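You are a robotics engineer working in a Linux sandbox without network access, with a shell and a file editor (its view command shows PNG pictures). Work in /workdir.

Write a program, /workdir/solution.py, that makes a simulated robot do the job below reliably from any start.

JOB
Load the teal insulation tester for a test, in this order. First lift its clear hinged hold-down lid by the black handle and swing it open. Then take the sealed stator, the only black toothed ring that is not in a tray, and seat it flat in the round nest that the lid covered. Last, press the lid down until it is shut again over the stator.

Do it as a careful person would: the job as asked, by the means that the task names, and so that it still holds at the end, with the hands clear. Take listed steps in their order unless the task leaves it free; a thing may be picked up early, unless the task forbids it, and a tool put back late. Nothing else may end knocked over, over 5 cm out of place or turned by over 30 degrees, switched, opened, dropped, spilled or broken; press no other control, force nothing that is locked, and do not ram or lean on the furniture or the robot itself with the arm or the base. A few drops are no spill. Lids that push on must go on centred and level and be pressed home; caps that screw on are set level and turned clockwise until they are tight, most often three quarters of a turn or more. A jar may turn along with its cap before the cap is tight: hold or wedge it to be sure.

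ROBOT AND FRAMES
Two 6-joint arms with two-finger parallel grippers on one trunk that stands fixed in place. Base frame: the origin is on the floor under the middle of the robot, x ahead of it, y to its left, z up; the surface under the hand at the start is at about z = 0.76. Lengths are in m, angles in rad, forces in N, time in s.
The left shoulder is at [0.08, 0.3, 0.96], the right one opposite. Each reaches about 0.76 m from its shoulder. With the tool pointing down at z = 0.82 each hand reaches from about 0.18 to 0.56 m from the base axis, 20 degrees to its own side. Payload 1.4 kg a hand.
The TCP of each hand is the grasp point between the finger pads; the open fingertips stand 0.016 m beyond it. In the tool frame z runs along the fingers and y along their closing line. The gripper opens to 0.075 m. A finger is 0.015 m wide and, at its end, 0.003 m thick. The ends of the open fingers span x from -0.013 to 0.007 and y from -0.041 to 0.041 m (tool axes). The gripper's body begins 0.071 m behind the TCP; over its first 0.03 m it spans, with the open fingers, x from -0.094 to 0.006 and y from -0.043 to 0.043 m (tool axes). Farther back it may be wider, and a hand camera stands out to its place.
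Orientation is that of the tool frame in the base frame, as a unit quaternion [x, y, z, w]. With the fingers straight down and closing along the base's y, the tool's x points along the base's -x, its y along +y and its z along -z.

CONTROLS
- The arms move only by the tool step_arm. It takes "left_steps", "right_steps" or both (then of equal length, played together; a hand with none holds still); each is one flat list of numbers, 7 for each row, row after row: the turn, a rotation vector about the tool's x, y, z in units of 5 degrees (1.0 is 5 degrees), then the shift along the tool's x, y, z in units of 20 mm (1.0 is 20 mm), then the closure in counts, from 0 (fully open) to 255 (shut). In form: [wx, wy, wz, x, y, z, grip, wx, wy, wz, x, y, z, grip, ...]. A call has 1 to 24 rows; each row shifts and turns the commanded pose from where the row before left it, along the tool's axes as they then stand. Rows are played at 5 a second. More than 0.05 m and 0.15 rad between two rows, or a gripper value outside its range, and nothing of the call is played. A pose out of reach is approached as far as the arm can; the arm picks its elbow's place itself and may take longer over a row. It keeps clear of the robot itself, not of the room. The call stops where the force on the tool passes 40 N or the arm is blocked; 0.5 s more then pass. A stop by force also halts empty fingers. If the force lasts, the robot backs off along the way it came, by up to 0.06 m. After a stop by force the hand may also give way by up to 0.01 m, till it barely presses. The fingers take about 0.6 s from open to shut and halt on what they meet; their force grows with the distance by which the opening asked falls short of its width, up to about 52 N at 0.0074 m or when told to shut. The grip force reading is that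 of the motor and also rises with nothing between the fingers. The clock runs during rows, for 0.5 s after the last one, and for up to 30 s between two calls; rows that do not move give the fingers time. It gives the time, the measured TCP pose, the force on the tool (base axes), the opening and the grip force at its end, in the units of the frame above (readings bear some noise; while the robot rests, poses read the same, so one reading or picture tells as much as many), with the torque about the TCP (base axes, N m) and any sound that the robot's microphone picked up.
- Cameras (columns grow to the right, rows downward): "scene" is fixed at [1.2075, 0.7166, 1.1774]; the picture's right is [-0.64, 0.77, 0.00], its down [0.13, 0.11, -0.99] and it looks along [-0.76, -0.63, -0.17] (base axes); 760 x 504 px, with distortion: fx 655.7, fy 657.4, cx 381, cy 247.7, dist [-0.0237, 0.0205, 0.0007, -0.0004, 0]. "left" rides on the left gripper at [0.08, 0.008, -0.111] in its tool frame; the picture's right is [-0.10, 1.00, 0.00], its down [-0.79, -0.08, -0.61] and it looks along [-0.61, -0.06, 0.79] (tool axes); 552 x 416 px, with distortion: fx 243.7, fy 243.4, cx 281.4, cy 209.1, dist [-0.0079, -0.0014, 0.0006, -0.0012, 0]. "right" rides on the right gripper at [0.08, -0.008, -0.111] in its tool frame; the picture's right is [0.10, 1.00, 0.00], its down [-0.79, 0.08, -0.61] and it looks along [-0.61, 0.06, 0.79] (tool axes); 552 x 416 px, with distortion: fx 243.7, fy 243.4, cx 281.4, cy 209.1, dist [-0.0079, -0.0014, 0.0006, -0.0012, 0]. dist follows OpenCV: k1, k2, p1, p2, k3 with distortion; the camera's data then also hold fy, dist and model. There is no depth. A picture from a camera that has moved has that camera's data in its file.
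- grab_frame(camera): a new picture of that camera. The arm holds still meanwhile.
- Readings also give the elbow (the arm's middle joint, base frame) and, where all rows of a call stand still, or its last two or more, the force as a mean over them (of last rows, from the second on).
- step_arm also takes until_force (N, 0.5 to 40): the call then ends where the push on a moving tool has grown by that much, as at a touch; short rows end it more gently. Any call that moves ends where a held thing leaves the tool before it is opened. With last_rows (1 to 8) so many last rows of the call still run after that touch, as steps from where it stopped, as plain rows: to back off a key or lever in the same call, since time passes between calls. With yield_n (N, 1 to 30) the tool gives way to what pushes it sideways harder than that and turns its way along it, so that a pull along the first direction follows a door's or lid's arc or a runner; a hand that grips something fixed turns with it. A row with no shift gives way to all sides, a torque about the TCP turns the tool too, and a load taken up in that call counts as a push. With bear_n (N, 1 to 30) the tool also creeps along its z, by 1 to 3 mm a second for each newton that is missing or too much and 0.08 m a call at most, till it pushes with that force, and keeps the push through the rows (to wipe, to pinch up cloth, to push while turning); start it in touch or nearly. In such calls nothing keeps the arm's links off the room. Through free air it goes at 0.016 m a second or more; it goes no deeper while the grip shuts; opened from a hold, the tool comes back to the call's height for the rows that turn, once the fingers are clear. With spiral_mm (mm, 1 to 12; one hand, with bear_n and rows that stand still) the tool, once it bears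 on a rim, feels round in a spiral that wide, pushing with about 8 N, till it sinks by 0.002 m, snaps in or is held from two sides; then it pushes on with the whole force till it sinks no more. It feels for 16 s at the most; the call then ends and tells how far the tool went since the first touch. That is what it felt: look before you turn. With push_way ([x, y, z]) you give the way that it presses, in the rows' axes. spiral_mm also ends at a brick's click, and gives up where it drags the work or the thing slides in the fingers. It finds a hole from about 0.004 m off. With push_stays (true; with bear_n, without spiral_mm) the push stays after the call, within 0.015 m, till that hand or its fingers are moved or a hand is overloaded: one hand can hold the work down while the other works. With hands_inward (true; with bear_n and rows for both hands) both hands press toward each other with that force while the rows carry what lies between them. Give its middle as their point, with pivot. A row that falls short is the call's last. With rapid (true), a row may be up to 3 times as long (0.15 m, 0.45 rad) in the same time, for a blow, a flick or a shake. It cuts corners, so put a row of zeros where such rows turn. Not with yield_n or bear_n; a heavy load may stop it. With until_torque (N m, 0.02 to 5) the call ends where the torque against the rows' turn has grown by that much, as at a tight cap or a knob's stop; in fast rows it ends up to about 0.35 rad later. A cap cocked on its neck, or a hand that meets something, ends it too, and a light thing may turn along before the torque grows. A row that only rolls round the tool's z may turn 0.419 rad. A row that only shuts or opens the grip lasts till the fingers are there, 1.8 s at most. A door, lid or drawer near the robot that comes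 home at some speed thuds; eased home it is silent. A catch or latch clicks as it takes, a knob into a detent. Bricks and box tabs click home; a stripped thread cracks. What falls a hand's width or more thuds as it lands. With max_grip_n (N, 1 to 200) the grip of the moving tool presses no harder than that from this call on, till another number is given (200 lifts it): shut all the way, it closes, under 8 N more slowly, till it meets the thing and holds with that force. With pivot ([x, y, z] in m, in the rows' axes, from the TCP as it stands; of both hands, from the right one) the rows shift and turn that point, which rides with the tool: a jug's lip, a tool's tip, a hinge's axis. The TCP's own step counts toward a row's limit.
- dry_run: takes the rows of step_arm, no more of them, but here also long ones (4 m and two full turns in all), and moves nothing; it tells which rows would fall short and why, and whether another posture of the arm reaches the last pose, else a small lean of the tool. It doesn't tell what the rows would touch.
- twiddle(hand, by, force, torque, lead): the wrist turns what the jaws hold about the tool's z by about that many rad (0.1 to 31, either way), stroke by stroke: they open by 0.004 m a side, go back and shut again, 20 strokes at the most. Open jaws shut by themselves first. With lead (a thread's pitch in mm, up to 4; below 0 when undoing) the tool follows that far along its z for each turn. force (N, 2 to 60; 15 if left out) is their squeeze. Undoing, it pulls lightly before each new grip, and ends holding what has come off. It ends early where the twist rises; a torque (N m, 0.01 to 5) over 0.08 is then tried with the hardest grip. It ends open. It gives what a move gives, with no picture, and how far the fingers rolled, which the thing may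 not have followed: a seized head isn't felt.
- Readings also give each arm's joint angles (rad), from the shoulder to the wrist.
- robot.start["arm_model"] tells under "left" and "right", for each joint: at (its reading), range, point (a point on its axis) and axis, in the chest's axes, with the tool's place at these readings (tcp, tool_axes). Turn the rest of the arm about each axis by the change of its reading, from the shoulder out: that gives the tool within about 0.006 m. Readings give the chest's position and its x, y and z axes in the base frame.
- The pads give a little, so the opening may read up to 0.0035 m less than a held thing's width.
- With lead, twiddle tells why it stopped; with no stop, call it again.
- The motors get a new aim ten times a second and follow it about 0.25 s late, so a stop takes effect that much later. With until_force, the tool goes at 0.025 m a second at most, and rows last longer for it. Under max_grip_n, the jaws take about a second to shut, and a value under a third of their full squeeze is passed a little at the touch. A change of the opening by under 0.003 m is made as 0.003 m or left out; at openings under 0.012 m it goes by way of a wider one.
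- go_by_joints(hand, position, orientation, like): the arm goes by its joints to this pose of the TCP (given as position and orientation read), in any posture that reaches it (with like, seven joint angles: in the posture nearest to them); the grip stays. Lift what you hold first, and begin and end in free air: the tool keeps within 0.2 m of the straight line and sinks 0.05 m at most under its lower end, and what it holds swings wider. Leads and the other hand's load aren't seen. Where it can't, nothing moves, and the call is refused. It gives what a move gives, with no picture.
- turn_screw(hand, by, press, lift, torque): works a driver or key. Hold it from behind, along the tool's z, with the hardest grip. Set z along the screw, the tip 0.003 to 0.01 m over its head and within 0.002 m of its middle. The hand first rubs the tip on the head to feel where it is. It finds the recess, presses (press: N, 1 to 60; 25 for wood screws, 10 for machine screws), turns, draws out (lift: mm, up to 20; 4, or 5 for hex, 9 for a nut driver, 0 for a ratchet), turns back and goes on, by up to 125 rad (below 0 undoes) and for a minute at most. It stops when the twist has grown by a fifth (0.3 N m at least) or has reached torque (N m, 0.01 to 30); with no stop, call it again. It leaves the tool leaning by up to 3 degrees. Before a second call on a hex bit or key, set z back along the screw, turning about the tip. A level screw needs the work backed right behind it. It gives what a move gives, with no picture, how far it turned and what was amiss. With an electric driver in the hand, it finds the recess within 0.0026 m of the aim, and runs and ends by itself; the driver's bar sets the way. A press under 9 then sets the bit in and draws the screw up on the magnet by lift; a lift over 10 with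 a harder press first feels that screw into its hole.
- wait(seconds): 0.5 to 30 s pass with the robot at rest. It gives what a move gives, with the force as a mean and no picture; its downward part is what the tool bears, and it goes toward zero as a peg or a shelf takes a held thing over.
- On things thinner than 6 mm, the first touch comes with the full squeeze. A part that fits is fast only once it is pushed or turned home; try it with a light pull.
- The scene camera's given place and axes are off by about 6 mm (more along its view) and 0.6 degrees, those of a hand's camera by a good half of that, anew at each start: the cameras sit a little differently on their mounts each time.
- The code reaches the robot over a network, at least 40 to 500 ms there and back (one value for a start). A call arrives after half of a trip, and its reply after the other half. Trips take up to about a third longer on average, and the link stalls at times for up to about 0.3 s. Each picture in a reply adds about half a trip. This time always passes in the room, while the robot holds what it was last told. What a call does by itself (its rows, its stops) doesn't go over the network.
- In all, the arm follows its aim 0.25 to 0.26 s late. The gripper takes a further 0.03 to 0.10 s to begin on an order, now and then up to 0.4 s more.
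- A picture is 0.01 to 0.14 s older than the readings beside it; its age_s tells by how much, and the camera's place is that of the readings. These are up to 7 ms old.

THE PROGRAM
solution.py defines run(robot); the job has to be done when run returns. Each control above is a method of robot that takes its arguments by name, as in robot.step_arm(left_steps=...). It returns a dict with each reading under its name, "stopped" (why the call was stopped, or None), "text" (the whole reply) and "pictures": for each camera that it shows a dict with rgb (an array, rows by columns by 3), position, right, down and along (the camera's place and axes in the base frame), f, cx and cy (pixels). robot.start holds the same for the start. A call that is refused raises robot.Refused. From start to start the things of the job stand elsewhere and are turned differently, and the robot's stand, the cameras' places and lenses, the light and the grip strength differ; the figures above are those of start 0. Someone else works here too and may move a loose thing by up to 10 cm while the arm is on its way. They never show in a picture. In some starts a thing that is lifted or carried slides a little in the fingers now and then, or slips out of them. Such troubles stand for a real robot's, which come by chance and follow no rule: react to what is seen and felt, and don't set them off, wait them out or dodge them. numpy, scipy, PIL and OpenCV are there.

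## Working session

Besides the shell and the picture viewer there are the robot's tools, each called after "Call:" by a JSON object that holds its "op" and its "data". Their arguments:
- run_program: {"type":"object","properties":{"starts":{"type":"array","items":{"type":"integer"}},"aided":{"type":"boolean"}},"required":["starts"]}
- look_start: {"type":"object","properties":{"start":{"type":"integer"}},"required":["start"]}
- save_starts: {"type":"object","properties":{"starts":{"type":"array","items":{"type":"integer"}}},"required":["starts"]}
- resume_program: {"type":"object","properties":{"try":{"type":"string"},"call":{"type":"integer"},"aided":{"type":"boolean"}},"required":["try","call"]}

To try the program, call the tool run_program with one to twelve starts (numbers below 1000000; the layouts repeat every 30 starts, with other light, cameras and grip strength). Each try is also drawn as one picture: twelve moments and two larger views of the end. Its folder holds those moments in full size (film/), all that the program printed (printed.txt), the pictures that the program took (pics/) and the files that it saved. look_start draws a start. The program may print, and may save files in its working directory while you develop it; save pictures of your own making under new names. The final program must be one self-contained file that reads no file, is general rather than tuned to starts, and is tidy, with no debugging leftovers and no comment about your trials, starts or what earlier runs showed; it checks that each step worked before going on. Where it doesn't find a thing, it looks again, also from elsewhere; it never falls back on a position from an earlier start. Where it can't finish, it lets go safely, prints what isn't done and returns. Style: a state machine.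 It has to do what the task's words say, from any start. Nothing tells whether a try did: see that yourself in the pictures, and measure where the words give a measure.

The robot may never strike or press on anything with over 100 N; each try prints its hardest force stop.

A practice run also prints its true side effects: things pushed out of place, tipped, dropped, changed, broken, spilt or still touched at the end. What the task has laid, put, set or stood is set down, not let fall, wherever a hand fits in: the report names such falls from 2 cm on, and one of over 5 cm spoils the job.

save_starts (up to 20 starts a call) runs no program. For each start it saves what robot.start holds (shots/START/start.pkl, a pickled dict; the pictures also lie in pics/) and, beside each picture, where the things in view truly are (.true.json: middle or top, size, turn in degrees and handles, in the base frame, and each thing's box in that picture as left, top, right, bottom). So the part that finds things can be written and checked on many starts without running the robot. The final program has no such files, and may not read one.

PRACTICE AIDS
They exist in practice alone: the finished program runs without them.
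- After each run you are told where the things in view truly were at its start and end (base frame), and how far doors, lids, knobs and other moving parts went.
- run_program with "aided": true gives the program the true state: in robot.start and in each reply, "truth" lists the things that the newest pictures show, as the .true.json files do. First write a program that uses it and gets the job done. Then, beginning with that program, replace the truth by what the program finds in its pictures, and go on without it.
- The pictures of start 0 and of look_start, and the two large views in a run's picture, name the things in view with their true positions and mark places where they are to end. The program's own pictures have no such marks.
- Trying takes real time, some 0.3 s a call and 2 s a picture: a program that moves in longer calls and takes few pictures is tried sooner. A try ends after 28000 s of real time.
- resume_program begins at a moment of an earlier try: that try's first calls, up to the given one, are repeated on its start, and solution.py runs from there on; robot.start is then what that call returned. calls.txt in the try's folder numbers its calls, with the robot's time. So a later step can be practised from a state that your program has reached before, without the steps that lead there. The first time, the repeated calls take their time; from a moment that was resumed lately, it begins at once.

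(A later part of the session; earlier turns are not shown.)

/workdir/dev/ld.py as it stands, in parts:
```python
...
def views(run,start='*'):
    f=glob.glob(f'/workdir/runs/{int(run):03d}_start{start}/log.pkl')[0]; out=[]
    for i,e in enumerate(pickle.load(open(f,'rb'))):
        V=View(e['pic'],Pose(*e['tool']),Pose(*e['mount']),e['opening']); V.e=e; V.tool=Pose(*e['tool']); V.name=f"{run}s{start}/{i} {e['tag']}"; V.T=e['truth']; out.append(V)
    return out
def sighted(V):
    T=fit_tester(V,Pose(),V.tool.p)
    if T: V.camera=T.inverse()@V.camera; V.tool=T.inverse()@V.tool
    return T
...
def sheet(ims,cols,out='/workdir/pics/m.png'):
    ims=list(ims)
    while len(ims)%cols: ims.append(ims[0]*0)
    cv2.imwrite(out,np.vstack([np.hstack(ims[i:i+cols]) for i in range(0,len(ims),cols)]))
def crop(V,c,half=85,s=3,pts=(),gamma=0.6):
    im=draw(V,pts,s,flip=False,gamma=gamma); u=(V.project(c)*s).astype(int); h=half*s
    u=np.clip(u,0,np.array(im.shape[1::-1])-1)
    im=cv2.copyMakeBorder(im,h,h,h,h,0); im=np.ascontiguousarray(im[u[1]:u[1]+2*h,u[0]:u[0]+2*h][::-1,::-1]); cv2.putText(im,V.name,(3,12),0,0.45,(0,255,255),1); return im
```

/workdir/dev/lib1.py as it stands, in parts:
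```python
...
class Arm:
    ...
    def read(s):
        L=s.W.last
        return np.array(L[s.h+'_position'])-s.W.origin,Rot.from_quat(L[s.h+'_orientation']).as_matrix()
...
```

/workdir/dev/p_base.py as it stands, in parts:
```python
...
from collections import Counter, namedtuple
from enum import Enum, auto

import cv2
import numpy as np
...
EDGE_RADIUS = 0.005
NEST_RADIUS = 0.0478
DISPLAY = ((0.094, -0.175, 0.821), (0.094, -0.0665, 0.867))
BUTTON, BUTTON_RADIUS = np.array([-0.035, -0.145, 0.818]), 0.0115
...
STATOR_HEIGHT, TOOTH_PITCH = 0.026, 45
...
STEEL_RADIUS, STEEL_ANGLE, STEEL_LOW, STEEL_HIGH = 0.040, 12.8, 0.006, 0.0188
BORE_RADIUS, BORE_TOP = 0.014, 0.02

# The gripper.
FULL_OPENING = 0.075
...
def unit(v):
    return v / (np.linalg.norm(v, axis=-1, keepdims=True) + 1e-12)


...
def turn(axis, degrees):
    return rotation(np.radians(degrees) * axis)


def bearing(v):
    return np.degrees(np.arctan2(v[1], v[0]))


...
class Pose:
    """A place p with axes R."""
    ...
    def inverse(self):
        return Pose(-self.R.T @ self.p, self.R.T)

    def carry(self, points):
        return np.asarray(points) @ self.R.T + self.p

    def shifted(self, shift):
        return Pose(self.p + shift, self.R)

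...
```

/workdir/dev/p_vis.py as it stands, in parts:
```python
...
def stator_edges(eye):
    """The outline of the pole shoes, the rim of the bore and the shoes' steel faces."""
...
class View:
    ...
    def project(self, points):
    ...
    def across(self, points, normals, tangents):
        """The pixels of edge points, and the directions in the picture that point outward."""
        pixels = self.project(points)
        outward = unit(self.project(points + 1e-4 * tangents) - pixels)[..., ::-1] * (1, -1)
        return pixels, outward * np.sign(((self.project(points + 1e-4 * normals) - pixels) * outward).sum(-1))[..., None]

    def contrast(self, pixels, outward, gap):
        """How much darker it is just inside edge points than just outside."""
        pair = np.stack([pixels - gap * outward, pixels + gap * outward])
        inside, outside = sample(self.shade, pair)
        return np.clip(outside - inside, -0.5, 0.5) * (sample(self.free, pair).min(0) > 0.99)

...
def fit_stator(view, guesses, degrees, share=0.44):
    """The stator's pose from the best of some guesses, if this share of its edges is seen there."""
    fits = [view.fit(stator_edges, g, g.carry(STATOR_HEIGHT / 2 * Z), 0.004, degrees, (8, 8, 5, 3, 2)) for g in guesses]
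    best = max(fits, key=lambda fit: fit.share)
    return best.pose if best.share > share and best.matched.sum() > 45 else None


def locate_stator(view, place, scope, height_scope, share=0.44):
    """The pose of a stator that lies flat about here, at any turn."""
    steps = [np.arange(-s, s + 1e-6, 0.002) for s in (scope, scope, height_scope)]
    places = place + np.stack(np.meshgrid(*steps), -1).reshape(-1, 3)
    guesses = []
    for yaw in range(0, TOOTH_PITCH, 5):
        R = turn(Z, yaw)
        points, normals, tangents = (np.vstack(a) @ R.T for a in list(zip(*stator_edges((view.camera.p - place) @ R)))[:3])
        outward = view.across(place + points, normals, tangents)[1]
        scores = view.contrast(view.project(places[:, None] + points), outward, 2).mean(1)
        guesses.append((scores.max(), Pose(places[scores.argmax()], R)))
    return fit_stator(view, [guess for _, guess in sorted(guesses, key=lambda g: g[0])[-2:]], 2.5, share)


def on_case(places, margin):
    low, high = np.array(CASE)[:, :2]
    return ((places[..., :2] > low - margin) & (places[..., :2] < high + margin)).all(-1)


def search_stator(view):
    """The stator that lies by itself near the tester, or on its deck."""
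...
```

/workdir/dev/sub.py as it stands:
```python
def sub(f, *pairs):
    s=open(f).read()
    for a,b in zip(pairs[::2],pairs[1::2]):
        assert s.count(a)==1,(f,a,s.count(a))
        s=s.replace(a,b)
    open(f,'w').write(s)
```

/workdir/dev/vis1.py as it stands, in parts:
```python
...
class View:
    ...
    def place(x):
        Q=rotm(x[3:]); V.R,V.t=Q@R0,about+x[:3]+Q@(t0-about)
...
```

```bash
cd /workdir/runs; for d in 018_*; do echo "### $d $(grep 'DROP AT' $d/log.txt | awk '{print $(NF-1),$NF}')"; awk '/== SEAT_DROP/{c=1} c' $d/log.txt | grep -E "look#|^[A-Z_]+: |^While" | sed -E 's/^ +look#[0-9]+ [a-z_:0-9]* +//; s/LID [-0-9.]+ //' | uniq | cut -c1-110 | awk '{printf "%s | ", $0} END {print ""}' | cut -c1-900; done
```

```text
### 018_start120 -0.15 0.82
NESTMOVED [-3.  1.  0.] ST [-164.  -11.  777.] yaw 16.0 tilt 3 | NESTMOVED [-3.  1.  0.] ST [-139.  -13.  760.] yaw 25.0 tilt 0 | SEAT_STATOR: forced drop | NESTMOVED [-3.  1.  0.] ST [-139.  -13.  760.] yaw 25.0 tilt 0 | NESTMOVED [-3.  1.  0.] ST [-139.   -9.  784.] yaw 28.0 tilt 1 | NESTMOVED [-3.  1.  0.] ST [-159.  -11.  781.] yaw 18.0 tilt 3 | NESTMOVED [-3.  1.  0.] ST [-77. -16. 852.] yaw 38.0 tilt 3 | NESTMOVED [-3.  1.  0.] ST [  2.   0. 844.] yaw 41.0 tilt 2 | NESTMOVED [-3.  1.  0.] ST [  1.   1. 840.] yaw 41.0 tilt 2 | NESTMOVED [-3.  1.  0.] ST [  1.   1. 822.] yaw 41.0 tilt 3 | NESTMOVED [-3.  1.  0.] ST [  0.   0. 812.] yaw 40.0 tilt 0 | 
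### 018_start121 -0.15 0.85
SEAT_STATOR: the left arm was stopped: stopped in row 10 (left hand): the held thing left the tool; the comman | ST [-143. -128.  760.] yaw 41.0 tilt 0 | ST [-143. -123.  783.] yaw 41.0 tilt 1 | SEAT_STATOR: the left arm was stopped: stopped in row 7 (left hand): the held thing left the tool; the command | ST [-158.  -66.  760.] yaw 17.0 tilt 0 | ST [-159.  -64.  783.] yaw 19.0 tilt 1 | ST [-160.   -3.  783.] yaw 17.0 tilt 1 | ST [-80.  -5. 858.] yaw 38.0 tilt 2 | ST [  1.  -1. 845.] yaw 39.0 tilt 2 | ST [ -2.   2. 823.] yaw 39.0 tilt 1 | ST [  1.   0. 812.] yaw 39.0 tilt 0 | 
### 018_start122 -0.12 0.85
ST [-162.   -4.  786.] yaw 22.0 tilt 1 | ST [-122.   -6.  859.] yaw 29.0 tilt 2 | ST [-101.   18.  786.] yaw 42.0 tilt 62 | SEAT_STATOR: forced drop | ST [-101.   18.  786.] yaw 42.0 tilt 62 | FIND_STATOR: the stator isn't seen | ST [-101.   18.  786.] yaw 42.0 tilt 62 | FIND_STATOR: the stator isn't seen | ST [-101.   18.  786.] yaw 42.0 tilt 62 | FIND_STATOR: the stator isn't seen | ST [-101.   18.  786.] yaw 42.0 tilt 62 | FIND_STATOR: the stator isn't seen | ST [-101.   18.  786.] yaw 42.0 tilt 62 | FIND_STATOR: the stator isn't seen | ST [-101.   18.  786.] yaw 42.0 tilt 62 | FIND_STATOR: the stator isn't seen | ST [-101.   18.  786.] yaw 42.0 tilt 62 | FIND_STATOR: the stator isn't seen | ST [-101.   18.  786.] yaw 42.0 tilt 62 | FIND_STATOR: the stator isn't seen | ST [-101.   18.  786.] yaw 42.0 tilt 62 | 
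### 018_start123 -0.1 0.85
ST [-163.   -4.  789.] yaw 18.0 tilt 7 | ST [-106.   -3.  859.] yaw 34.0 tilt 8 | ST [-128.   89.  760.] yaw 18.0 tilt 0 | SEAT_STATOR: forced drop | ST [-128.   89.  760.] yaw 18.0 tilt 0 | GRASP_STATOR: the stator isn't where it was seen | ST [-128.   89.  760.] yaw 18.0 tilt 0 | GRASP_STATOR: the stator isn't where it was seen | ST [-127.   89.  760.] yaw 18.0 tilt 0 | ST [-125.   90.  785.] yaw 19.0 tilt 1 | ST [-163.    3.  790.] yaw 18.0 tilt 2 | ST [-85.  -8. 859.] yaw 39.0 tilt 2 | ST [  1.  -4. 847.] yaw 39.0 tilt 3 | ST [ -2.  -1. 842.] yaw 38.0 tilt 2 | ST [  1.   0. 823.] yaw 39.0 tilt 5 | ST [ -1.   1. 812.] yaw 39.0 tilt 0 | 
### 018_start124 -0.085 0.85
ST [-163.   -4.  785.] yaw 17.0 tilt 4 | ST [-89.  -4. 856.] yaw 36.0 tilt 2 | ST [-175.  -13.  760.] yaw 36.0 tilt 180 | SEAT_STATOR: forced drop | ST [-175.  -13.  760.] yaw 36.0 tilt 180 | ST [-175.  -14.  760.] yaw 36.0 tilt 180 | ST [-173.  -13.  786.] yaw 40.0 tilt 179 | ST [-159.    0.  785.] yaw 18.0 tilt 179 | ST [-80.  -5. 856.] yaw 40.0 tilt 178 | ST [  2.  -2. 847.] yaw 41.0 tilt 178 | ST [  1.  -1. 843.] yaw 41.0 tilt 178 | ST [  1.   0. 823.] yaw 43.0 tilt 174 | ST [  1.   0. 814.] yaw 43.0 tilt 177 | ST [  2.   0. 814.] yaw 43.0 tilt 177 | GRASP_STATOR: the finger isn't in the bore | ST [  1.   0. 814.] yaw 43.0 tilt 177 | GRASP_STATOR: the finger isn't in the bore | ST [  1.   0. 814.] yaw 43.0 tilt 177 | ST [  2.   0. 814.] yaw 43.0 tilt 177 | GRASP_STATOR: the finger isn't in the bore | ST [  1.   0. 814.] yaw 43.0 tilt 177 | GRASP_STATOR: the finger isn't in the bore |
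### 018_start125 -0.07 0.85
ST [-163.   -1.  784.] yaw 23.0 tilt 0 | ST [-82.  -7. 858.] yaw 43.0 tilt 1 | ST [-174.  -18.  760.] yaw 28.0 tilt 180 | SEAT_STATOR: forced drop | ST [-174.  -18.  760.] yaw 28.0 tilt 180 | ST [-173.  -17.  785.] yaw 32.0 tilt 180 | ST [-160.   -1.  786.] yaw 21.0 tilt 179 | ST [-79.  -9. 856.] yaw 41.0 tilt 179 | ST [  2.  -3. 848.] yaw 42.0 tilt 178 | ST [  1.  -2. 842.] yaw 41.0 tilt 178 | ST [  0.   1. 821.] yaw 42.0 tilt 178 | ST [  1.  -1. 814.] yaw 44.0 tilt 177 | 
### 018_start126 -0.055 0.847
ST [-159.  -14.  778.] yaw 19.0 tilt 3 | ST [-81. -12. 843.] yaw 40.0 tilt 2 | ST [-58.  -5. 813.] yaw 41.0 tilt 6 | SEAT_STATOR: forced drop | ST [-58.  -5. 813.] yaw 41.0 tilt 6 | ST [-57.  -5. 813.] yaw 41.0 tilt 6 | ST [-54.  -3. 838.] yaw 0.0 tilt 6 | ST [-81.  -9. 833.] yaw 43.0 tilt 2 | ST [ -1.  -6. 855.] yaw 42.0 tilt 3 | ST [ -1.  -1. 844.] yaw 42.0 tilt 2 | ST [ -1.   0. 822.] yaw 42.0 tilt 3 | ST [  0.   0. 812.] yaw 42.0 tilt 0 | 
### 018_start127 -0.04 0.846
ST [-159.   -2.  792.] yaw 19.0 tilt 2 | ST [-77.   1. 857.] yaw 40.0 tilt 3 | ST [-54.   2. 813.] yaw 42.0 tilt 6 | SEAT_STATOR: forced drop | ST [-54.   2. 813.] yaw 42.0 tilt 6 | ST [-52.   5. 835.] yaw 10.0 tilt 18 | GRASP_STATOR: the stator has turned in the fingers | ST [-148.    1.  760.] yaw 25.0 tilt 0 | ST [-152.    4.  784.] yaw 27.0 tilt 2 | ST [-157.    1.  795.] yaw 17.0 tilt 3 | ST [-79.   0. 866.] yaw 38.0 tilt 3 | ST [  0.   0. 848.] yaw 41.0 tilt 2 | ST [  2.  -1. 848.] yaw 40.0 tilt 2 | ST [ -2.   2. 825.] yaw 41.0 tilt 3 | ST [  1.   0. 812.] yaw 40.0 tilt 0 | ST [  1.  -1. 812.] yaw 40.0 tilt 0 | GRASP_STATOR: the finger isn't in the bore | ST [  1.  -1. 812.] yaw 40.0 tilt 0 | GRASP_STATOR: the finger isn't in the bore | ST [  1.  -1. 812.] yaw 40.0 tilt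 0 | GRASP_STATOR: the finger isn't in the bore | ST [  1.  -1. 812.] yaw 40.0 tilt 0 | GRASP_STATOR: the finger i
### 018_start128 -0.025 0.845
ST [-164.   -4.  791.] yaw 15.0 tilt 2 | ST [-81.  -9. 853.] yaw 38.0 tilt 2 | ST [-28.   0. 821.] yaw 38.0 tilt 18 | SEAT_STATOR: forced drop | ST [-28.   0. 821.] yaw 38.0 tilt 18 | FIND_STATOR: the stator isn't seen | ST [-28.   0. 821.] yaw 38.0 tilt 18 | FIND_STATOR: the stator isn't seen | ST [-28.   0. 821.] yaw 38.0 tilt 18 | FIND_STATOR: the stator isn't seen | ST [-28.   0. 821.] yaw 38.0 tilt 18 | GRASP_STATOR: the stator isn't where it was seen | ST [-28.   0. 821.] yaw 38.0 tilt 18 | FIND_STATOR: the stator isn't seen | ST [-28.   0. 821.] yaw 38.0 tilt 18 | GRASP_STATOR: the stator isn't where it was seen | ST [-28.   0. 821.] yaw 38.0 tilt 18 | FIND_STATOR: the stator isn't seen | ST [-28.   0. 821.] yaw 38.0 tilt 18 | FIND_STATOR: the stator isn't seen | ST [-28.   0. 821.] yaw 38.0 tilt 18 | 
### 018_start129 -0.012 0.845
ST [-162.    0.  787.] yaw 17.0 tilt 1 | ST [-75.   3. 854.] yaw 40.0 tilt 3 | ST [-23.  -1. 821.] yaw 42.0 tilt 19 | SEAT_STATOR: forced drop | ST [-23.  -1. 821.] yaw 42.0 tilt 19 | FIND_STATOR: the stator isn't seen | ST [-23.  -1. 821.] yaw 42.0 tilt 19 | GRASP_STATOR: the stator isn't where it was seen | ST [-23.  -1. 821.] yaw 42.0 tilt 19 | GRASP_STATOR: the stator isn't where it was seen | ST [-23.  -1. 821.] yaw 42.0 tilt 19 | GRASP_STATOR: the stator isn't where it was seen | ST [-23.  -1. 821.] yaw 42.0 tilt 19 | FIND_STATOR: the stator isn't seen | ST [-23.  -1. 821.] yaw 42.0 tilt 19 | GRASP_STATOR: the stator isn't where it was seen | ST [-23.  -1. 821.] yaw 42.0 tilt 19 | GRASP_STATOR: the stator isn't where it was seen | ST [-23.  -1. 821.] yaw 42.0 tilt 19 | GRASP_STATOR: the stator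 isn't where it was seen | 
### 018_start130 -0.13 0.85
ST [-161.   -4.  792.] yaw 18.0 tilt 1 | ST [-133.   -5.  857.] yaw 25.0 tilt 1 | ST [-127.    1.  760.] yaw 25.0 tilt 0 | SEAT_STATOR: forced drop | ST [-127.    1.  760.] yaw 25.0 tilt 0 | ST [-126.    3.  784.] yaw 27.0 tilt 1 | ST [-160.   -2.  787.] yaw 19.0 tilt 1 | ST [-80.  -8. 860.] yaw 39.0 tilt 1 | ST [  2.  -5. 845.] yaw 40.0 tilt 2 | ST [ -1.  -2. 839.] yaw 40.0 tilt 1 | ST [  2.   0. 823.] yaw 40.0 tilt 2 | ST [ -1.   0. 812.] yaw 38.0 tilt 0 | 
### 018_start131 -0.095 0.85
ST [-166.  -10.  787.] yaw 18.0 tilt 4 | ST [-100.  -11.  853.] yaw 34.0 tilt 4 | ST [-207.   62.  760.] yaw 44.0 tilt 180 | SEAT_STATOR: forced drop | ST [-207.   62.  760.] yaw 44.0 tilt 180 | ST [-205.   64.  787.] yaw 44.0 tilt 180 | ST [-159.    0.  787.] yaw 15.0 tilt 178 | ST [-78.  -9. 856.] yaw 37.0 tilt 177 | ST [  2.   0. 845.] yaw 39.0 tilt 178 | ST [  0.   0. 841.] yaw 38.0 tilt 179 | ST [ -1.   0. 822.] yaw 38.0 tilt 178 | ST [  1.  -1. 814.] yaw 37.0 tilt 177 | 
```

```bash
cd /workdir/runs; awk '/== CHECK_SEAT/{c++} c==2' 018_start127/log.txt | head -42 | cut -c1-170; echo; for d in 01[5-8]_*; do awk -v d=$d '/^== /{s=$2} s=="CHECK_SEAT" && /look#/{t=$0} s=="CHECK_SEAT" && /fit stator/ && t ~ /812\.\] yaw [0-9.]+ tilt 0/ {n++; if (n%2==0) print d, $0}' $d/log.txt; done | sed 's/ \+fit stator//' | cut -c5-100
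```

```text
== CHECK_SEAT
inspections:787  l t267 k0.0 pos [-140.2   33.   972.5] err [ 9.8 -2.   7.5] [-1.7 -2.9  0.3] lead [-9.8  2.  -7.5] w 0.0404 0.1 F [ 4 -2  1] 
inspections:788  opening 0.075 -> 0.075 0.2 pos [-140.2   33.1  972.5] 
   look#31 inspections:789  LID 95.0 ST [  1.   0. 812.] yaw 40.0 tilt 0
      fit tester [28 14 36 36 35] 0.56 [  1.3   2.1 809.3] tilt 0.5 yaw 0.2
      sight True error [-6.3  5.8  6.9] [-2.  -1.9 -0.3]
      fit stator [33 27 34] 0.63 [  4.3  -0.9 809.4] tilt 1.9 yaw 40.3
      fit stator [30 24 36] 0.6 [  4.5  -1.2 809.3] tilt 1.9 yaw 40.1
inspections:787  l t270 k0.0 pos [-141.6   72.2  998.2] err [ 8.4 -2.8  8.2] [-2.2 -3.5  1. ] lead [-8.4  2.8 -8.2] w 0.075 0.0 F [ 2 -2 -1] 
inspections:788  opening 0.075 -> 0.075 0.0 pos [-141.8   72.5  997.3] 
   look#32 inspections:789  LID 95.0 ST [  1.   0. 812.] yaw 40.0 tilt 0
      fit tester [31 18 27 48 33] 0.69 [  0.4  -0.4 810.9] tilt 0.3 yaw 0.0
      sight True error [-7.1  5.3  8.1] [-1.7 -2.1 -0.3]
      fit stator [51 24 34] 0.7 [  4.2  -2.2 808.6] tilt 2.7 yaw 40.0
      fit stator [48 22 32] 0.67 [  4.4  -2.  808.4] tilt 2.7 yaw 39.8
inspections:787  l t274 k0.0 pos [-141.    -5.9  955.1] err [ 9.  -0.9 10.1] [-2.  -3.2  0.5] lead [ -9.    0.9 -10.1] w 0.075 0.2 F [-2  3  0] 
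inspections:788  opening 0.075 -> 0.075 0.0 pos [-140.9   -5.8  955.2] 
   look#33 inspections:789  LID 95.0 ST [  1.   0. 812.] yaw 40.0 tilt 0
      fit tester [24 15 38 69 34] 0.67 [  0.4   1.5 815. ] tilt 0.4 yaw 359.8
      sight True error [-6.8  4.3  5.8] [-2.1 -1.8 -0.1]
      fit stator [39 21 37] 0.66 [  4.4  -0.7 809.4] tilt 2.6 yaw 39.5
      fit stator [35 22 33] 0.6 [  4.1  -0.7 809.6] tilt 2.6 yaw 40.0
== FIND_STATOR
find_stator:944  opening 0.075 -> 0.075 0.1 pos [-140.5   -7.   953. ] 
find_stator:946  l t281 k0.0 pos [-244.6  -71.9  966.7] err [10.  -0.3  6.7] [-2.1 -3.3  1.7] lead [-10.    0.3  -6.7] w 0.075 0.2 F [-4  5 -4] 
   look#34 find_stator:947  LID 95.0 ST [  1.   0. 812.] yaw 40.0 tilt 0
      fit tester [24  4 62 13 17] 0.66 [  0.3  -2.8 816.3] tilt 0.6 yaw 359.2
      sight True error [-4.7  3.2  3.7] [-1.9 -1.2  0.7]
      fit stator [17  6 11] 0.23 [-18.3   2.2 808.7] tilt 3.5 yaw 9.9
      fit stator [22  2 10] 0.23 [-15.5   1.1 808.8] tilt 2.4 yaw 14.7
      fit stator [19 17  4] 0.25 [-214.5 -474.4  760.3] tilt 2.7 yaw 40.4
      fit stator [21 22  4] 0.29 [-215.2 -474.1  761. ] tilt 3.9 yaw 35.6
      fit stator [ 5  7 10] 0.15 [111.7 -82.9 816.8] tilt 3.1 yaw 29.5
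      fit stator [ 0  4 10] 0.09 [109.9 -85.6 814.1] tilt 0.4 yaw 25.0
      fit stator [ 3 11  5] 0.13 [   0.8 -320.5  762.3] tilt 1.2 yaw 36.1
      fit stator [ 4 12  6] 0.15 [   3.4 -321.6  761.4] tilt 1.4 yaw 39.6
      fit stator [5 4 5] 0.2 [ 84.8  86.8 812.4] tilt 1.6 yaw 22.5
      fit stator [2 5 4] 0.11 [107.6  68.4 808.8] tilt 0.8 yaw 16.0
      fit stator [ 5 12  1] 0.12 [ -95.1 -325.8  760.1] tilt 1.4 yaw 39.9
      fit stator [ 2 10  2] 0.1 [ -95.6 -326.4  760.2] tilt 1.7 yaw 0.0
      fit stator [1 1 0] 0.03 [-453.8 -406.4  760.6] tilt 0.0 yaw 5.3
      fit stator [0 2 1] 0.04 [-453.2 -406.1  760.8] tilt 0.3 yaw 20.0

start11 [41 26 42] 0.73 [  2.4  -0.3 809.8] tilt 1.7 yaw 38.5
start12 [43 25 39] 0.7 [  0.9  -0.6 810.3] tilt 2.2 yaw 42.4
start3 [33 21 37] 0.62 [  3.8  -0.7 809.5] tilt 2.1 yaw 40.5
start5 [40 27 38] 0.7 [  3.4  -1.2 809.5] tilt 1.7 yaw 40.0
start7 [41 26 44] 0.76 [  2.1  -0.5 810.4] tilt 2.0 yaw 41.4
start9 [38 20 31] 0.6 [  3.9  -1.3 809.7] tilt 2.1 yaw 36.7
start13 [38 26 36] 0.67 [  2.8  -0.2 810.2] tilt 2.2 yaw 0.0
start15 [39 26 38] 0.7 [  0.   -0.3 811.3] tilt 2.2 yaw 42.1
start16 [32 19 38] 0.6 [  3.2   0.3 809.6] tilt 1.4 yaw 41.4
start18 [36 23 37] 0.65 [  2.8  -0.4 810.5] tilt 1.6 yaw 41.4
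start20 [45 28 45] 0.79 [  2.7  -1.1 810. ] tilt 2.1 yaw 40.0
start21 [37 25 34] 0.65 [  4.   -1.  809.2] tilt 2.0 yaw 41.4
start22 [37 21 32] 0.61 [  3.3  -0.6 809.7] tilt 2.0 yaw 40.7
start23 [32 22 34] 0.6 [  4.7  -1.  809.2] tilt 1.8 yaw 40.1
start23 [41 23 32] 0.62 [  5.   -2.2 808.5] tilt 2.6 yaw 40.4
start23 [34 23 38] 0.64 [  4.5  -0.8 810. ] tilt 2.1 yaw 40.6
start24 [37 21 43] 0.68 [  3.    0.7 810.2] tilt 1.6 yaw 39.4
start25 [40 23 42] 0.7 [ -0.7  -0.1 811.3] tilt 1.9 yaw 38.0
start27 [34 28 48] 0.75 [  1.2   0.5 810.5] tilt 1.9 yaw 41.2
start29 [38 26 37] 0.68 [  3.3  -0.5 809.8] tilt 1.8 yaw 38.8
start120 [43 23 41] 0.72 [  2.5  -1.1 809.6] tilt 2.0 yaw 39.6
start121 [36 24 35] 0.64 [  3.9  -1.  809.7] tilt 1.7 yaw 39.4
start123 [36 16 32] 0.56 [  1.1  -0.1 810.8] tilt 2.1 yaw 39.4
start126 [38 26 39] 0.67 [  2.7  -0.7 809.8] tilt 2.5 yaw 41.4
start127 [30 24 36] 0.6 [  4.5  -1.2 809.3] tilt 1.9 yaw 40.1
start127 [48 22 32] 0.67 [  4.4  -2.  808.4] tilt 2.7 yaw 39.8
start127 [35 22 33] 0.6 [  4.1  -0.7 809.6] tilt 2.6 yaw 40.0
start130 [42 25 40] 0.72 [ -0.5  -0.2 810.9] tilt 2.1 yaw 38.6awk: fatal: cannot open file `015_start0/log.txt' for reading: No such file or directory
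awk: fatal: cannot open file `015_start10/log.txt' for reading: No such file or directory
awk: fatal: cannot open file `015_start2/log.txt' for reading: No such file or directory
```

```bash
cd /workdir/dev; cat ld.py
```

```text
exec(open('/workdir/dev/p_base.py').read()+open('/workdir/dev/p_vis.py').read())
import pickle,glob,sys
np.set_printoptions(precision=4,suppress=True,linewidth=170)
def views(run,start='*'):
    f=glob.glob(f'/workdir/runs/{int(run):03d}_start{start}/log.pkl')[0]; out=[]
    for i,e in enumerate(pickle.load(open(f,'rb'))):
        V=View(e['pic'],Pose(*e['tool']),Pose(*e['mount']),e['opening']); V.e=e; V.tool=Pose(*e['tool']); V.name=f"{run}s{start}/{i} {e['tag']}"; V.T=e['truth']; out.append(V)
    return out
def sighted(V):
    T=fit_tester(V,Pose(),V.tool.p)
    if T: V.camera=T.inverse()@V.camera; V.tool=T.inverse()@V.tool
    return T
def draw(V,pts=(),s=1,flip=True,gamma=0.8):
    im=cv2.resize(V.picture['rgb'][...,::-1],None,fx=s,fy=s,interpolation=cv2.INTER_CUBIC); im=(255*(im/255.)**gamma).astype(np.uint8)
    for P,c in pts:
        for u in V.project(P):
            if abs(u).max()<2000: cv2.circle(im,(int((u[0]+.5)*s),int((u[1]+.5)*s)),1 if s>1.6 else 0,c,-1)
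    if flip: im=np.ascontiguousarray(im[::-1,::-1])
    cv2.putText(im,V.name,(3,12),0,0.45,(0,255,255),1)
    return im
def sheet(ims,cols,out='/workdir/pics/m.png'):
    ims=list(ims)
    while len(ims)%cols: ims.append(ims[0]*0)
    cv2.imwrite(out,np.vstack([np.hstack(ims[i:i+cols]) for i in range(0,len(ims),cols)]))
def crop(V,c,half=85,s=3,pts=(),gamma=0.6):
    im=draw(V,pts,s,flip=False,gamma=gamma); u=(V.project(c)*s).astype(int); h=half*s
    u=np.clip(u,0,np.array(im.shape[1::-1])-1)
    im=cv2.copyMakeBorder(im,h,h,h,h,0); im=np.ascontiguousarray(im[u[1]:u[1]+2*h,u[0]:u[0]+2*h][::-1,::-1]); cv2.putText(im,V.name,(3,12),0,0.45,(0,255,255),1); return im
```

```bash
cd /workdir/dev; cat > v1.py <<'EOF'
exec(open('ld.py').read())
ims=[]
for s in (128,129,122,125):
    Vs=views(18,s)
    k=[i for i,V in enumerate(Vs) if V.e['tag'].startswith('seat:')][0]
    print(s,k,[ (i,V.e['tag'][:8]) for i,V in enumerate(Vs)][k:k+10])
    if s==125: sel=[Vs[k+4],[V for V in Vs if V.e['tag'].startswith('inspections')][-4]]
    else: sel=[Vs[k+1],Vs[k+8]]
    for V in sel:
        st=V.T['sealed stator']; n=np.array(V.T['tester nest']['top'])*[1,1,0] if 'tester nest' in V.T else np.array([*V.e['frame'][0][:2],0])
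        ims.append(crop(V,np.array(st['centre'])-n,half=65,s=3))
sheet(ims,4)
EOF
python3 v1.py
```

```text
Traceback (most recent call last):
  File "/workdir/dev/v1.py", line 5, in <module>
    k=[i for i,V in enumerate(Vs) if V.e['tag'].startswith('seat:')][0]
      ~~~~~~~~~~~~~~~~~~~~~~~~~~~~~~~~~~~~~~~~~~~~~~~~~~~~~~~~~~~~~~^^^
IndexError: list index out of range
```

View /workdir/pics/m.png

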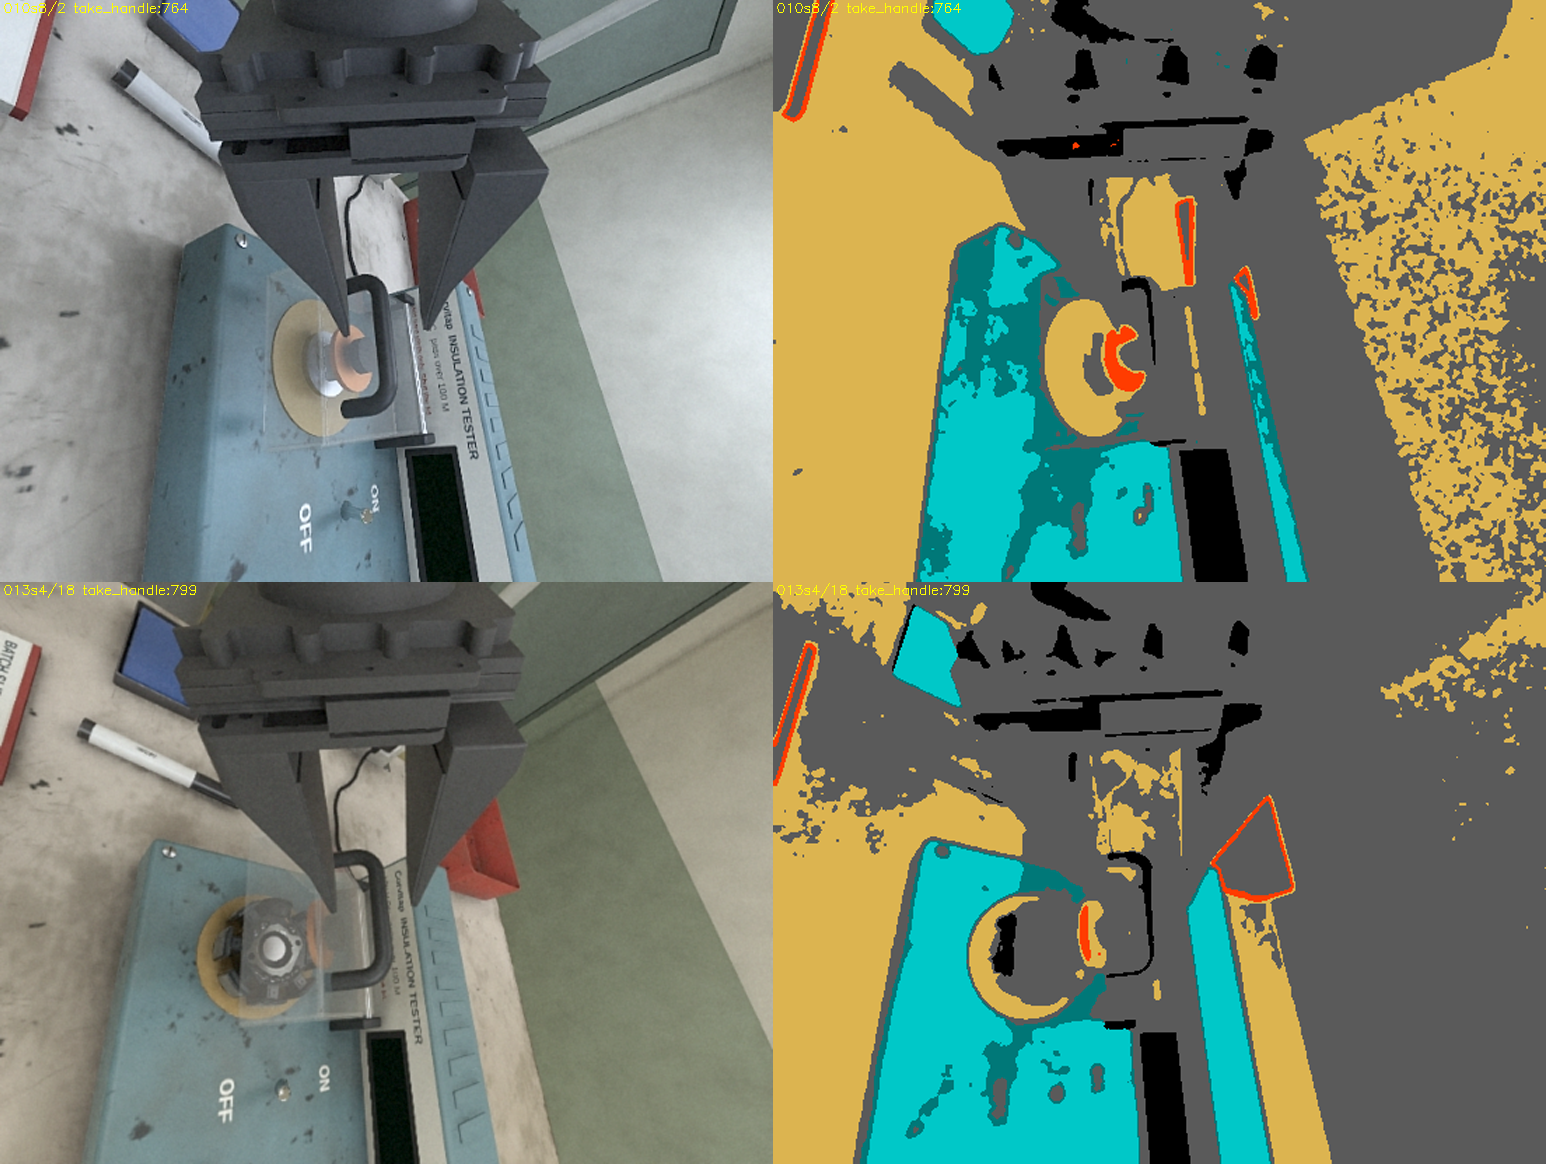

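```bash
cd /workdir/dev; cat > v1.py <<'EOF'
exec(open('ld.py').read())
ims=[]
for s in (128,129,122,125):
    Vs=views(18,s)
    k=max(i for i,V in enumerate(Vs[:14]) if V.e['tag'].startswith('see_held'))+1
    print(s,k,[ (i,V.e['tag'][:8]) for i,V in enumerate(Vs)][k:k+10])
    if s==125: sel=[Vs[k+4],[V for V in Vs if V.e['tag'].startswith('inspections')][-4]]
    else: sel=[Vs[k+1],Vs[k+8]]
    for V in sel:
        st=V.T['sealed stator']; n=np.array([*V.e['frame'][0][:2],0])
        ims.append(crop(V,np.array(st['centre'])-n,half=60,s=3))
sheet(ims,4)
EOF
python3 v1.py
```

```text
128 12 [(12, 'run:740'), (13, 'inspecti'), (14, 'inspecti'), (15, 'inspecti'), (16, 'find_sta'), (17, 'find_sta'), (18, 'find_sta'), (19, 'find_sta'), (20, 'find_sta'), (21, 'inspecti')]
129 12 [(12, 'run:740'), (13, 'inspecti'), (14, 'inspecti'), (15, 'inspecti'), (16, 'find_sta'), (17, 'find_sta'), (18, 'find_sta'), (19, 'find_sta'), (20, 'find_sta'), (21, 'inspecti')]
122 12 [(12, 'run:740'), (13, 'inspecti'), (14, 'inspecti'), (15, 'inspecti'), (16, 'find_sta'), (17, 'find_sta'), (18, 'find_sta'), (19, 'find_sta'), (20, 'find_sta'), (21, 'inspecti')]
125 12 [(12, 'run:740'), (13, 'inspecti'), (14, 'inspecti'), (15, 'inspecti'), (16, 'find_sta'), (17, 'follow_s'), (18, 'follow_s'), (19, 'follow_s'), (20, 'see_held'), (21, 'see_held')]
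```

View /workdir/pics/m.png

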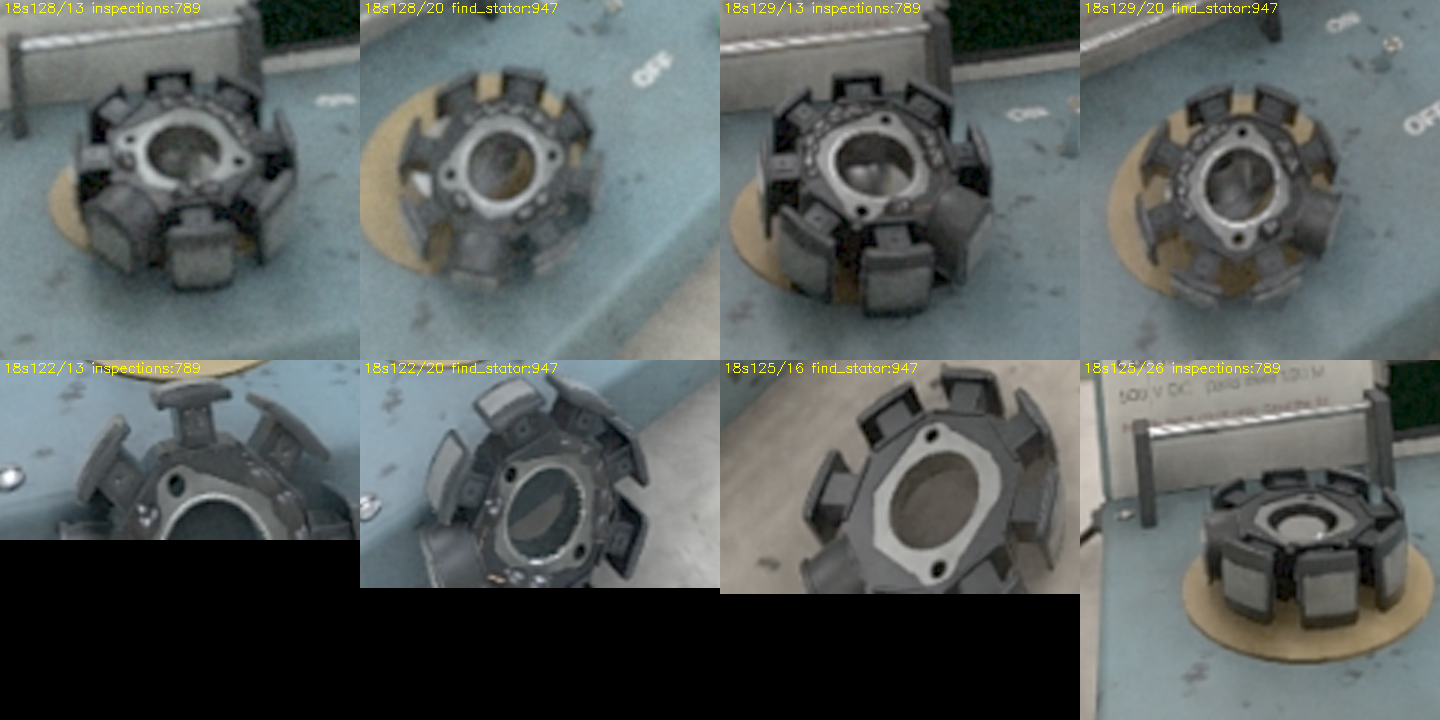

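```bash
cd /workdir/dev; cat > e1.py <<'EOF'
from sub import sub
sub('p_base.py', '''NEST_RADIUS = 0.0478
''', '''NEST_RADIUS = 0.0478
''', '''BORE_RADIUS, BORE_TOP = 0.014, 0.02
''', '''BORE_RADIUS, BORE_TOP = 0.014, 0.02
PROPPED_TILT = 18     # with one side on the nest's pin
''')
sub('p_vis.py', '''    """The pose of a stator that lies flat about here, at any turn."""
    steps = [np.arange(-s, s + 1e-6, 0.002) for s in (scope, scope, height_scope)]
    places = place + np.stack(np.meshgrid(*steps), -1).reshape(-1, 3)
    guesses = []
    for yaw in range(0, TOOTH_PITCH, 5):
        R = turn(Z, yaw)
''', '''    """The pose of a stator that lies about here at any turn, flat or propped on the nest's pin."""
    steps = [np.arange(-s, s + 1e-6, 0.002) for s in (scope, scope, height_scope)]
    places = place + np.stack(np.meshgrid(*steps), -1).reshape(-1, 3)
    tilts = (0, PROPPED_TILT) if 0 < np.hypot(*place[:2]) < NEST_RADIUS + scope else (0,)
    guesses = []
    for tilt, yaw in product(tilts, range(0, TOOTH_PITCH, 5)):
        R = turn(unit(np.cross(Z, place)), tilt) @ turn(Z, yaw)
''')
sub('p_base.py', 'from enum import Enum, auto\n', 'from enum import Enum, auto\nfrom itertools import product\n')
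EOF
python3 e1.py; cat > v2.py <<'EOF'
exec(open('ld.py').read())
import time
for s in (128,129,126):
    Vs=views(18,s)
    for V in Vs[12:32]:
        if V.e['tag'][:8] not in ('find_sta','inspecti'): continue
        ok=sighted(V); t=time.time(); p=search_stator(V)
        st=V.T.get('sealed stator'); n=np.array([*V.e['frame'][0][:2],0])
        print(V.name, bool(ok), p and ((p.p*1000).round(1), round(p.tilt,1), round(bearing(p.R[:,0])%45)), round(time.time()-t,1))
EOF
python3 v2.py
```

```text
18s128/13 inspections:789 True None 1.3
18s128/14 inspections:789 True None 1.3
18s128/15 inspections:789 True None 1.4
18s128/16 find_stator:947 True None 1.6
18s128/17 find_stator:947 True None 1.6
18s128/18 find_stator:947 True None 1.5
18s128/19 find_stator:947 True None 1.2
18s128/20 find_stator:947 True None 1.2
18s128/21 inspections:789 True None 1.5
18s128/22 inspections:789 True (array([-17.9,  -3.1, 815.7]), np.float64(15.9), 40) 1.4
18s128/23 inspections:789 True None 1.5
18s128/24 find_stator:947 True None 1.7
18s128/25 find_stator:947 True None 1.6
18s128/26 find_stator:947 True None 1.4
18s128/27 find_stator:947 True None 1.2
18s128/28 find_stator:947 True None 1.4
18s128/29 inspections:789 True None 1.5
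18s128/30 inspections:789 True None 1.4
18s128/31 inspections:789 True None 1.3
18s129/13 inspections:789 True None 1.3
18s129/14 inspections:789 True None 1.7
18s129/15 inspections:789 True None 1.7
18s129/16 find_stator:947 True None 1.6
18s129/17 find_stator:947 True None 1.8
18s129/18 find_stator:947 True None 1.7
18s129/19 find_stator:947 True None 1.7
18s129/20 find_stator:947 True (array([-13.7,  -2.9, 814.3]), np.float64(18.2), 41) 1.4
18s129/21 inspections:789 True None 1.1
18s129/22 inspections:789 True None 1.5
18s129/23 inspections:789 True None 1.6
18s129/24 find_stator:947 True None 1.4
18s129/25 find_stator:947 True None 1.7
18s129/26 find_stator:947 True None 1.5
18s129/27 find_stator:947 True (array([-17.6,  -1. , 818.3]), np.float64(10.7), 40) 1.8
18s129/29 find_stator:947 True None 1.7
18s129/30 find_stator:947 True None 1.8
18s129/31 find_stator:947 True None 1.2
18s126/13 inspections:789 True (array([-58.4,  -5. , 812.3]), np.float64(3.1), 41) 1.5
18s126/14 inspections:789 True (array([-56.1,  -4.8, 811.3]), np.float64(2.8), 40) 1.4
18s126/15 inspections:789 True (array([-56.1,  -5.2, 811.6]), np.float64(3.4), 41) 1.7
18s126/16 find_stator:947 True (array([-55.7,  -4.4, 811.4]), np.float64(2.5), 41) 1.7
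18s126/25 inspections:789 True None 1.3
18s126/26 inspections:789 True None 1.3
18s126/27 inspections:789 True None 1.5
18s126/29 inspections:789 True None 1.3
```

```bash
cd /workdir/dev; cat > e2.py <<'EOF'
from sub import sub
sub('p_base.py', '''PROPPED_TILT = 18     # with one side on the nest's pin
''', '''PROPPED_HEIGHT, PROPPED_TILT = 0.821, 18    # with one side on the nest's pin
''')
s=open('p_vis.py').read()
a=s.index('def locate_stator'); b=s.index('def on_case')
s=s[:a]+'''def resting_poses(place):
    """How a stator may lie at a place: flat or, beside the nest's pin, propped on it."""
    yield Pose(place)
    if 0 < np.hypot(*place[:2]) < NEST_RADIUS + 0.01:
        yield Pose((*place[:2], PROPPED_HEIGHT), turn(unit(np.cross(Z, place)), PROPPED_TILT))


def locate_stator(view, place, scope, height_scope, share=0.44):
    """The pose of a stator that lies about here, at any turn."""
    steps = [np.arange(-s, s + 1e-6, 0.002) for s in (scope, scope, height_scope)]
    shifts = np.stack(np.meshgrid(*steps), -1).reshape(-1, 3)
    guesses = []
    for rest in resting_poses(place):
        turns = []
        for yaw in range(0, TOOTH_PITCH, 5):
            pose = rest @ Pose(R=turn(Z, yaw))
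            edges = stator_edges(pose.inverse().carry(view.camera.p))
            points, normals, tangents = (np.vstack(a) @ pose.R.T for a in list(zip(*edges))[:3])
            outward = view.across(pose.p + points, normals, tangents)[1]
            scores = view.contrast(view.project(pose.p + shifts[:, None] + points), outward, 2).mean(1)
            turns.append((scores.max(), pose.shifted(shifts[scores.argmax()])))
        guesses += [pose for _, pose in sorted(turns, key=lambda t: t[0])[-2:]]
    return fit_stator(view, guesses, 2.5, share)


'''+s[b:]
open('p_vis.py','w').write(s)
sub('p_base.py', 'from itertools import product\n', '')
EOF
python3 e2.py; python3 v2.py
```

```text
18s128/13 inspections:789 True (array([-23.5,  -0.8, 819.2]), np.float64(15.4), 40) 1.6
18s128/14 inspections:789 True (array([-23.6,  -0.5, 819.2]), np.float64(14.6), 41) 1.5
18s128/15 inspections:789 True (array([-25.7,   0.5, 820.8]), np.float64(14.6), 40) 1.7
18s128/16 find_stator:947 True (array([-23.6,   0.4, 819.1]), np.float64(13.3), 40) 1.9
18s128/17 find_stator:947 True None 1.8
18s128/18 find_stator:947 True None 1.7
18s128/19 find_stator:947 True (array([-21.7,  -1.3, 818.8]), np.float64(14.1), 40) 1.4
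18s128/20 find_stator:947 True None 1.7
18s128/21 inspections:789 True (array([-24.3,  -0.6, 819.1]), np.float64(15.6), 40) 1.8
18s128/22 inspections:789 True (array([-23.9,  -0.7, 819.2]), np.float64(14.2), 40) 1.9
18s128/23 inspections:789 True (array([-26.1,   0.7, 820.9]), np.float64(14.6), 40) 1.7
18s128/24 find_stator:947 True (array([-23.7,   0. , 819.1]), np.float64(13.0), 39) 1.9
18s128/25 find_stator:947 True None 1.9
18s128/26 find_stator:947 True None 1.7
18s128/27 find_stator:947 True (array([-22.2,  -0.8, 819.5]), np.float64(14.5), 40) 1.6
18s128/28 find_stator:947 True (array([-21.9,  -0.3, 818.6]), np.float64(17.6), 40) 1.7
18s128/29 inspections:789 True (array([-23.3,  -1.3, 819.3]), np.float64(16.0), 40) 1.9
18s128/30 inspections:789 True (array([-23.4,  -1. , 818.9]), np.float64(14.1), 40) 2.1
18s128/31 inspections:789 True (array([-27. ,   0.5, 821.5]), np.float64(14.3), 39) 1.7
18s129/13 inspections:789 True (array([-19.7,  -1.7, 820.6]), np.float64(15.6), 41) 1.7
18s129/14 inspections:789 True (array([-17.2,  -1.3, 819.8]), np.float64(15.9), 42) 2.1
18s129/15 inspections:789 True None 2.0
18s129/16 find_stator:947 True (array([-17.2,  -0.4, 820.1]), np.float64(14.9), 42) 2.0
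18s129/17 find_stator:947 True None 2.0
18s129/18 find_stator:947 True None 1.7
18s129/19 find_stator:947 True (array([-16.8,  -0.6, 819.9]), np.float64(15.1), 41) 2.1
18s129/20 find_stator:947 True (array([-18.2,  -0.8, 820. ]), np.float64(17.4), 42) 1.7
18s129/21 inspections:789 True (array([-19.8,  -1.6, 820.7]), np.float64(15.7), 41) 1.6
18s129/22 inspections:789 True (array([-17.1,  -1.7, 819.5]), np.float64(15.7), 41) 2.2
18s129/23 inspections:789 True None 1.9
18s129/24 find_stator:947 True (array([-17.4,  -0.4, 820. ]), np.float64(14.6), 41) 1.8
18s129/25 find_stator:947 True None 2.2
18s129/26 find_stator:947 True None 1.5
18s129/27 find_stator:947 True (array([-17.1,  -0.5, 819.9]), np.float64(14.9), 40) 2.1
18s129/29 find_stator:947 True (array([-18.7,  -0. , 820.7]), np.float64(14.4), 42) 2.0
18s129/30 find_stator:947 True None 2.2
18s129/31 find_stator:947 True None 1.2
18s126/13 inspections:789 True (array([-58.4,  -5. , 812.3]), np.float64(3.1), 41) 1.4
18s126/14 inspections:789 True (array([-56.1,  -4.8, 811.3]), np.float64(2.8), 40) 1.6
18s126/15 inspections:789 True (array([-56.1,  -5.2, 811.6]), np.float64(3.4), 41) 2.0
18s126/16 find_stator:947 True (array([-55.7,  -4.4, 811.4]), np.float64(2.5), 41) 2.0
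18s126/25 inspections:789 True None 1.5
18s126/26 inspections:789 True None 1.6
18s126/27 inspections:789 True None 1.8
18s126/29 inspections:789 True None 1.5
```

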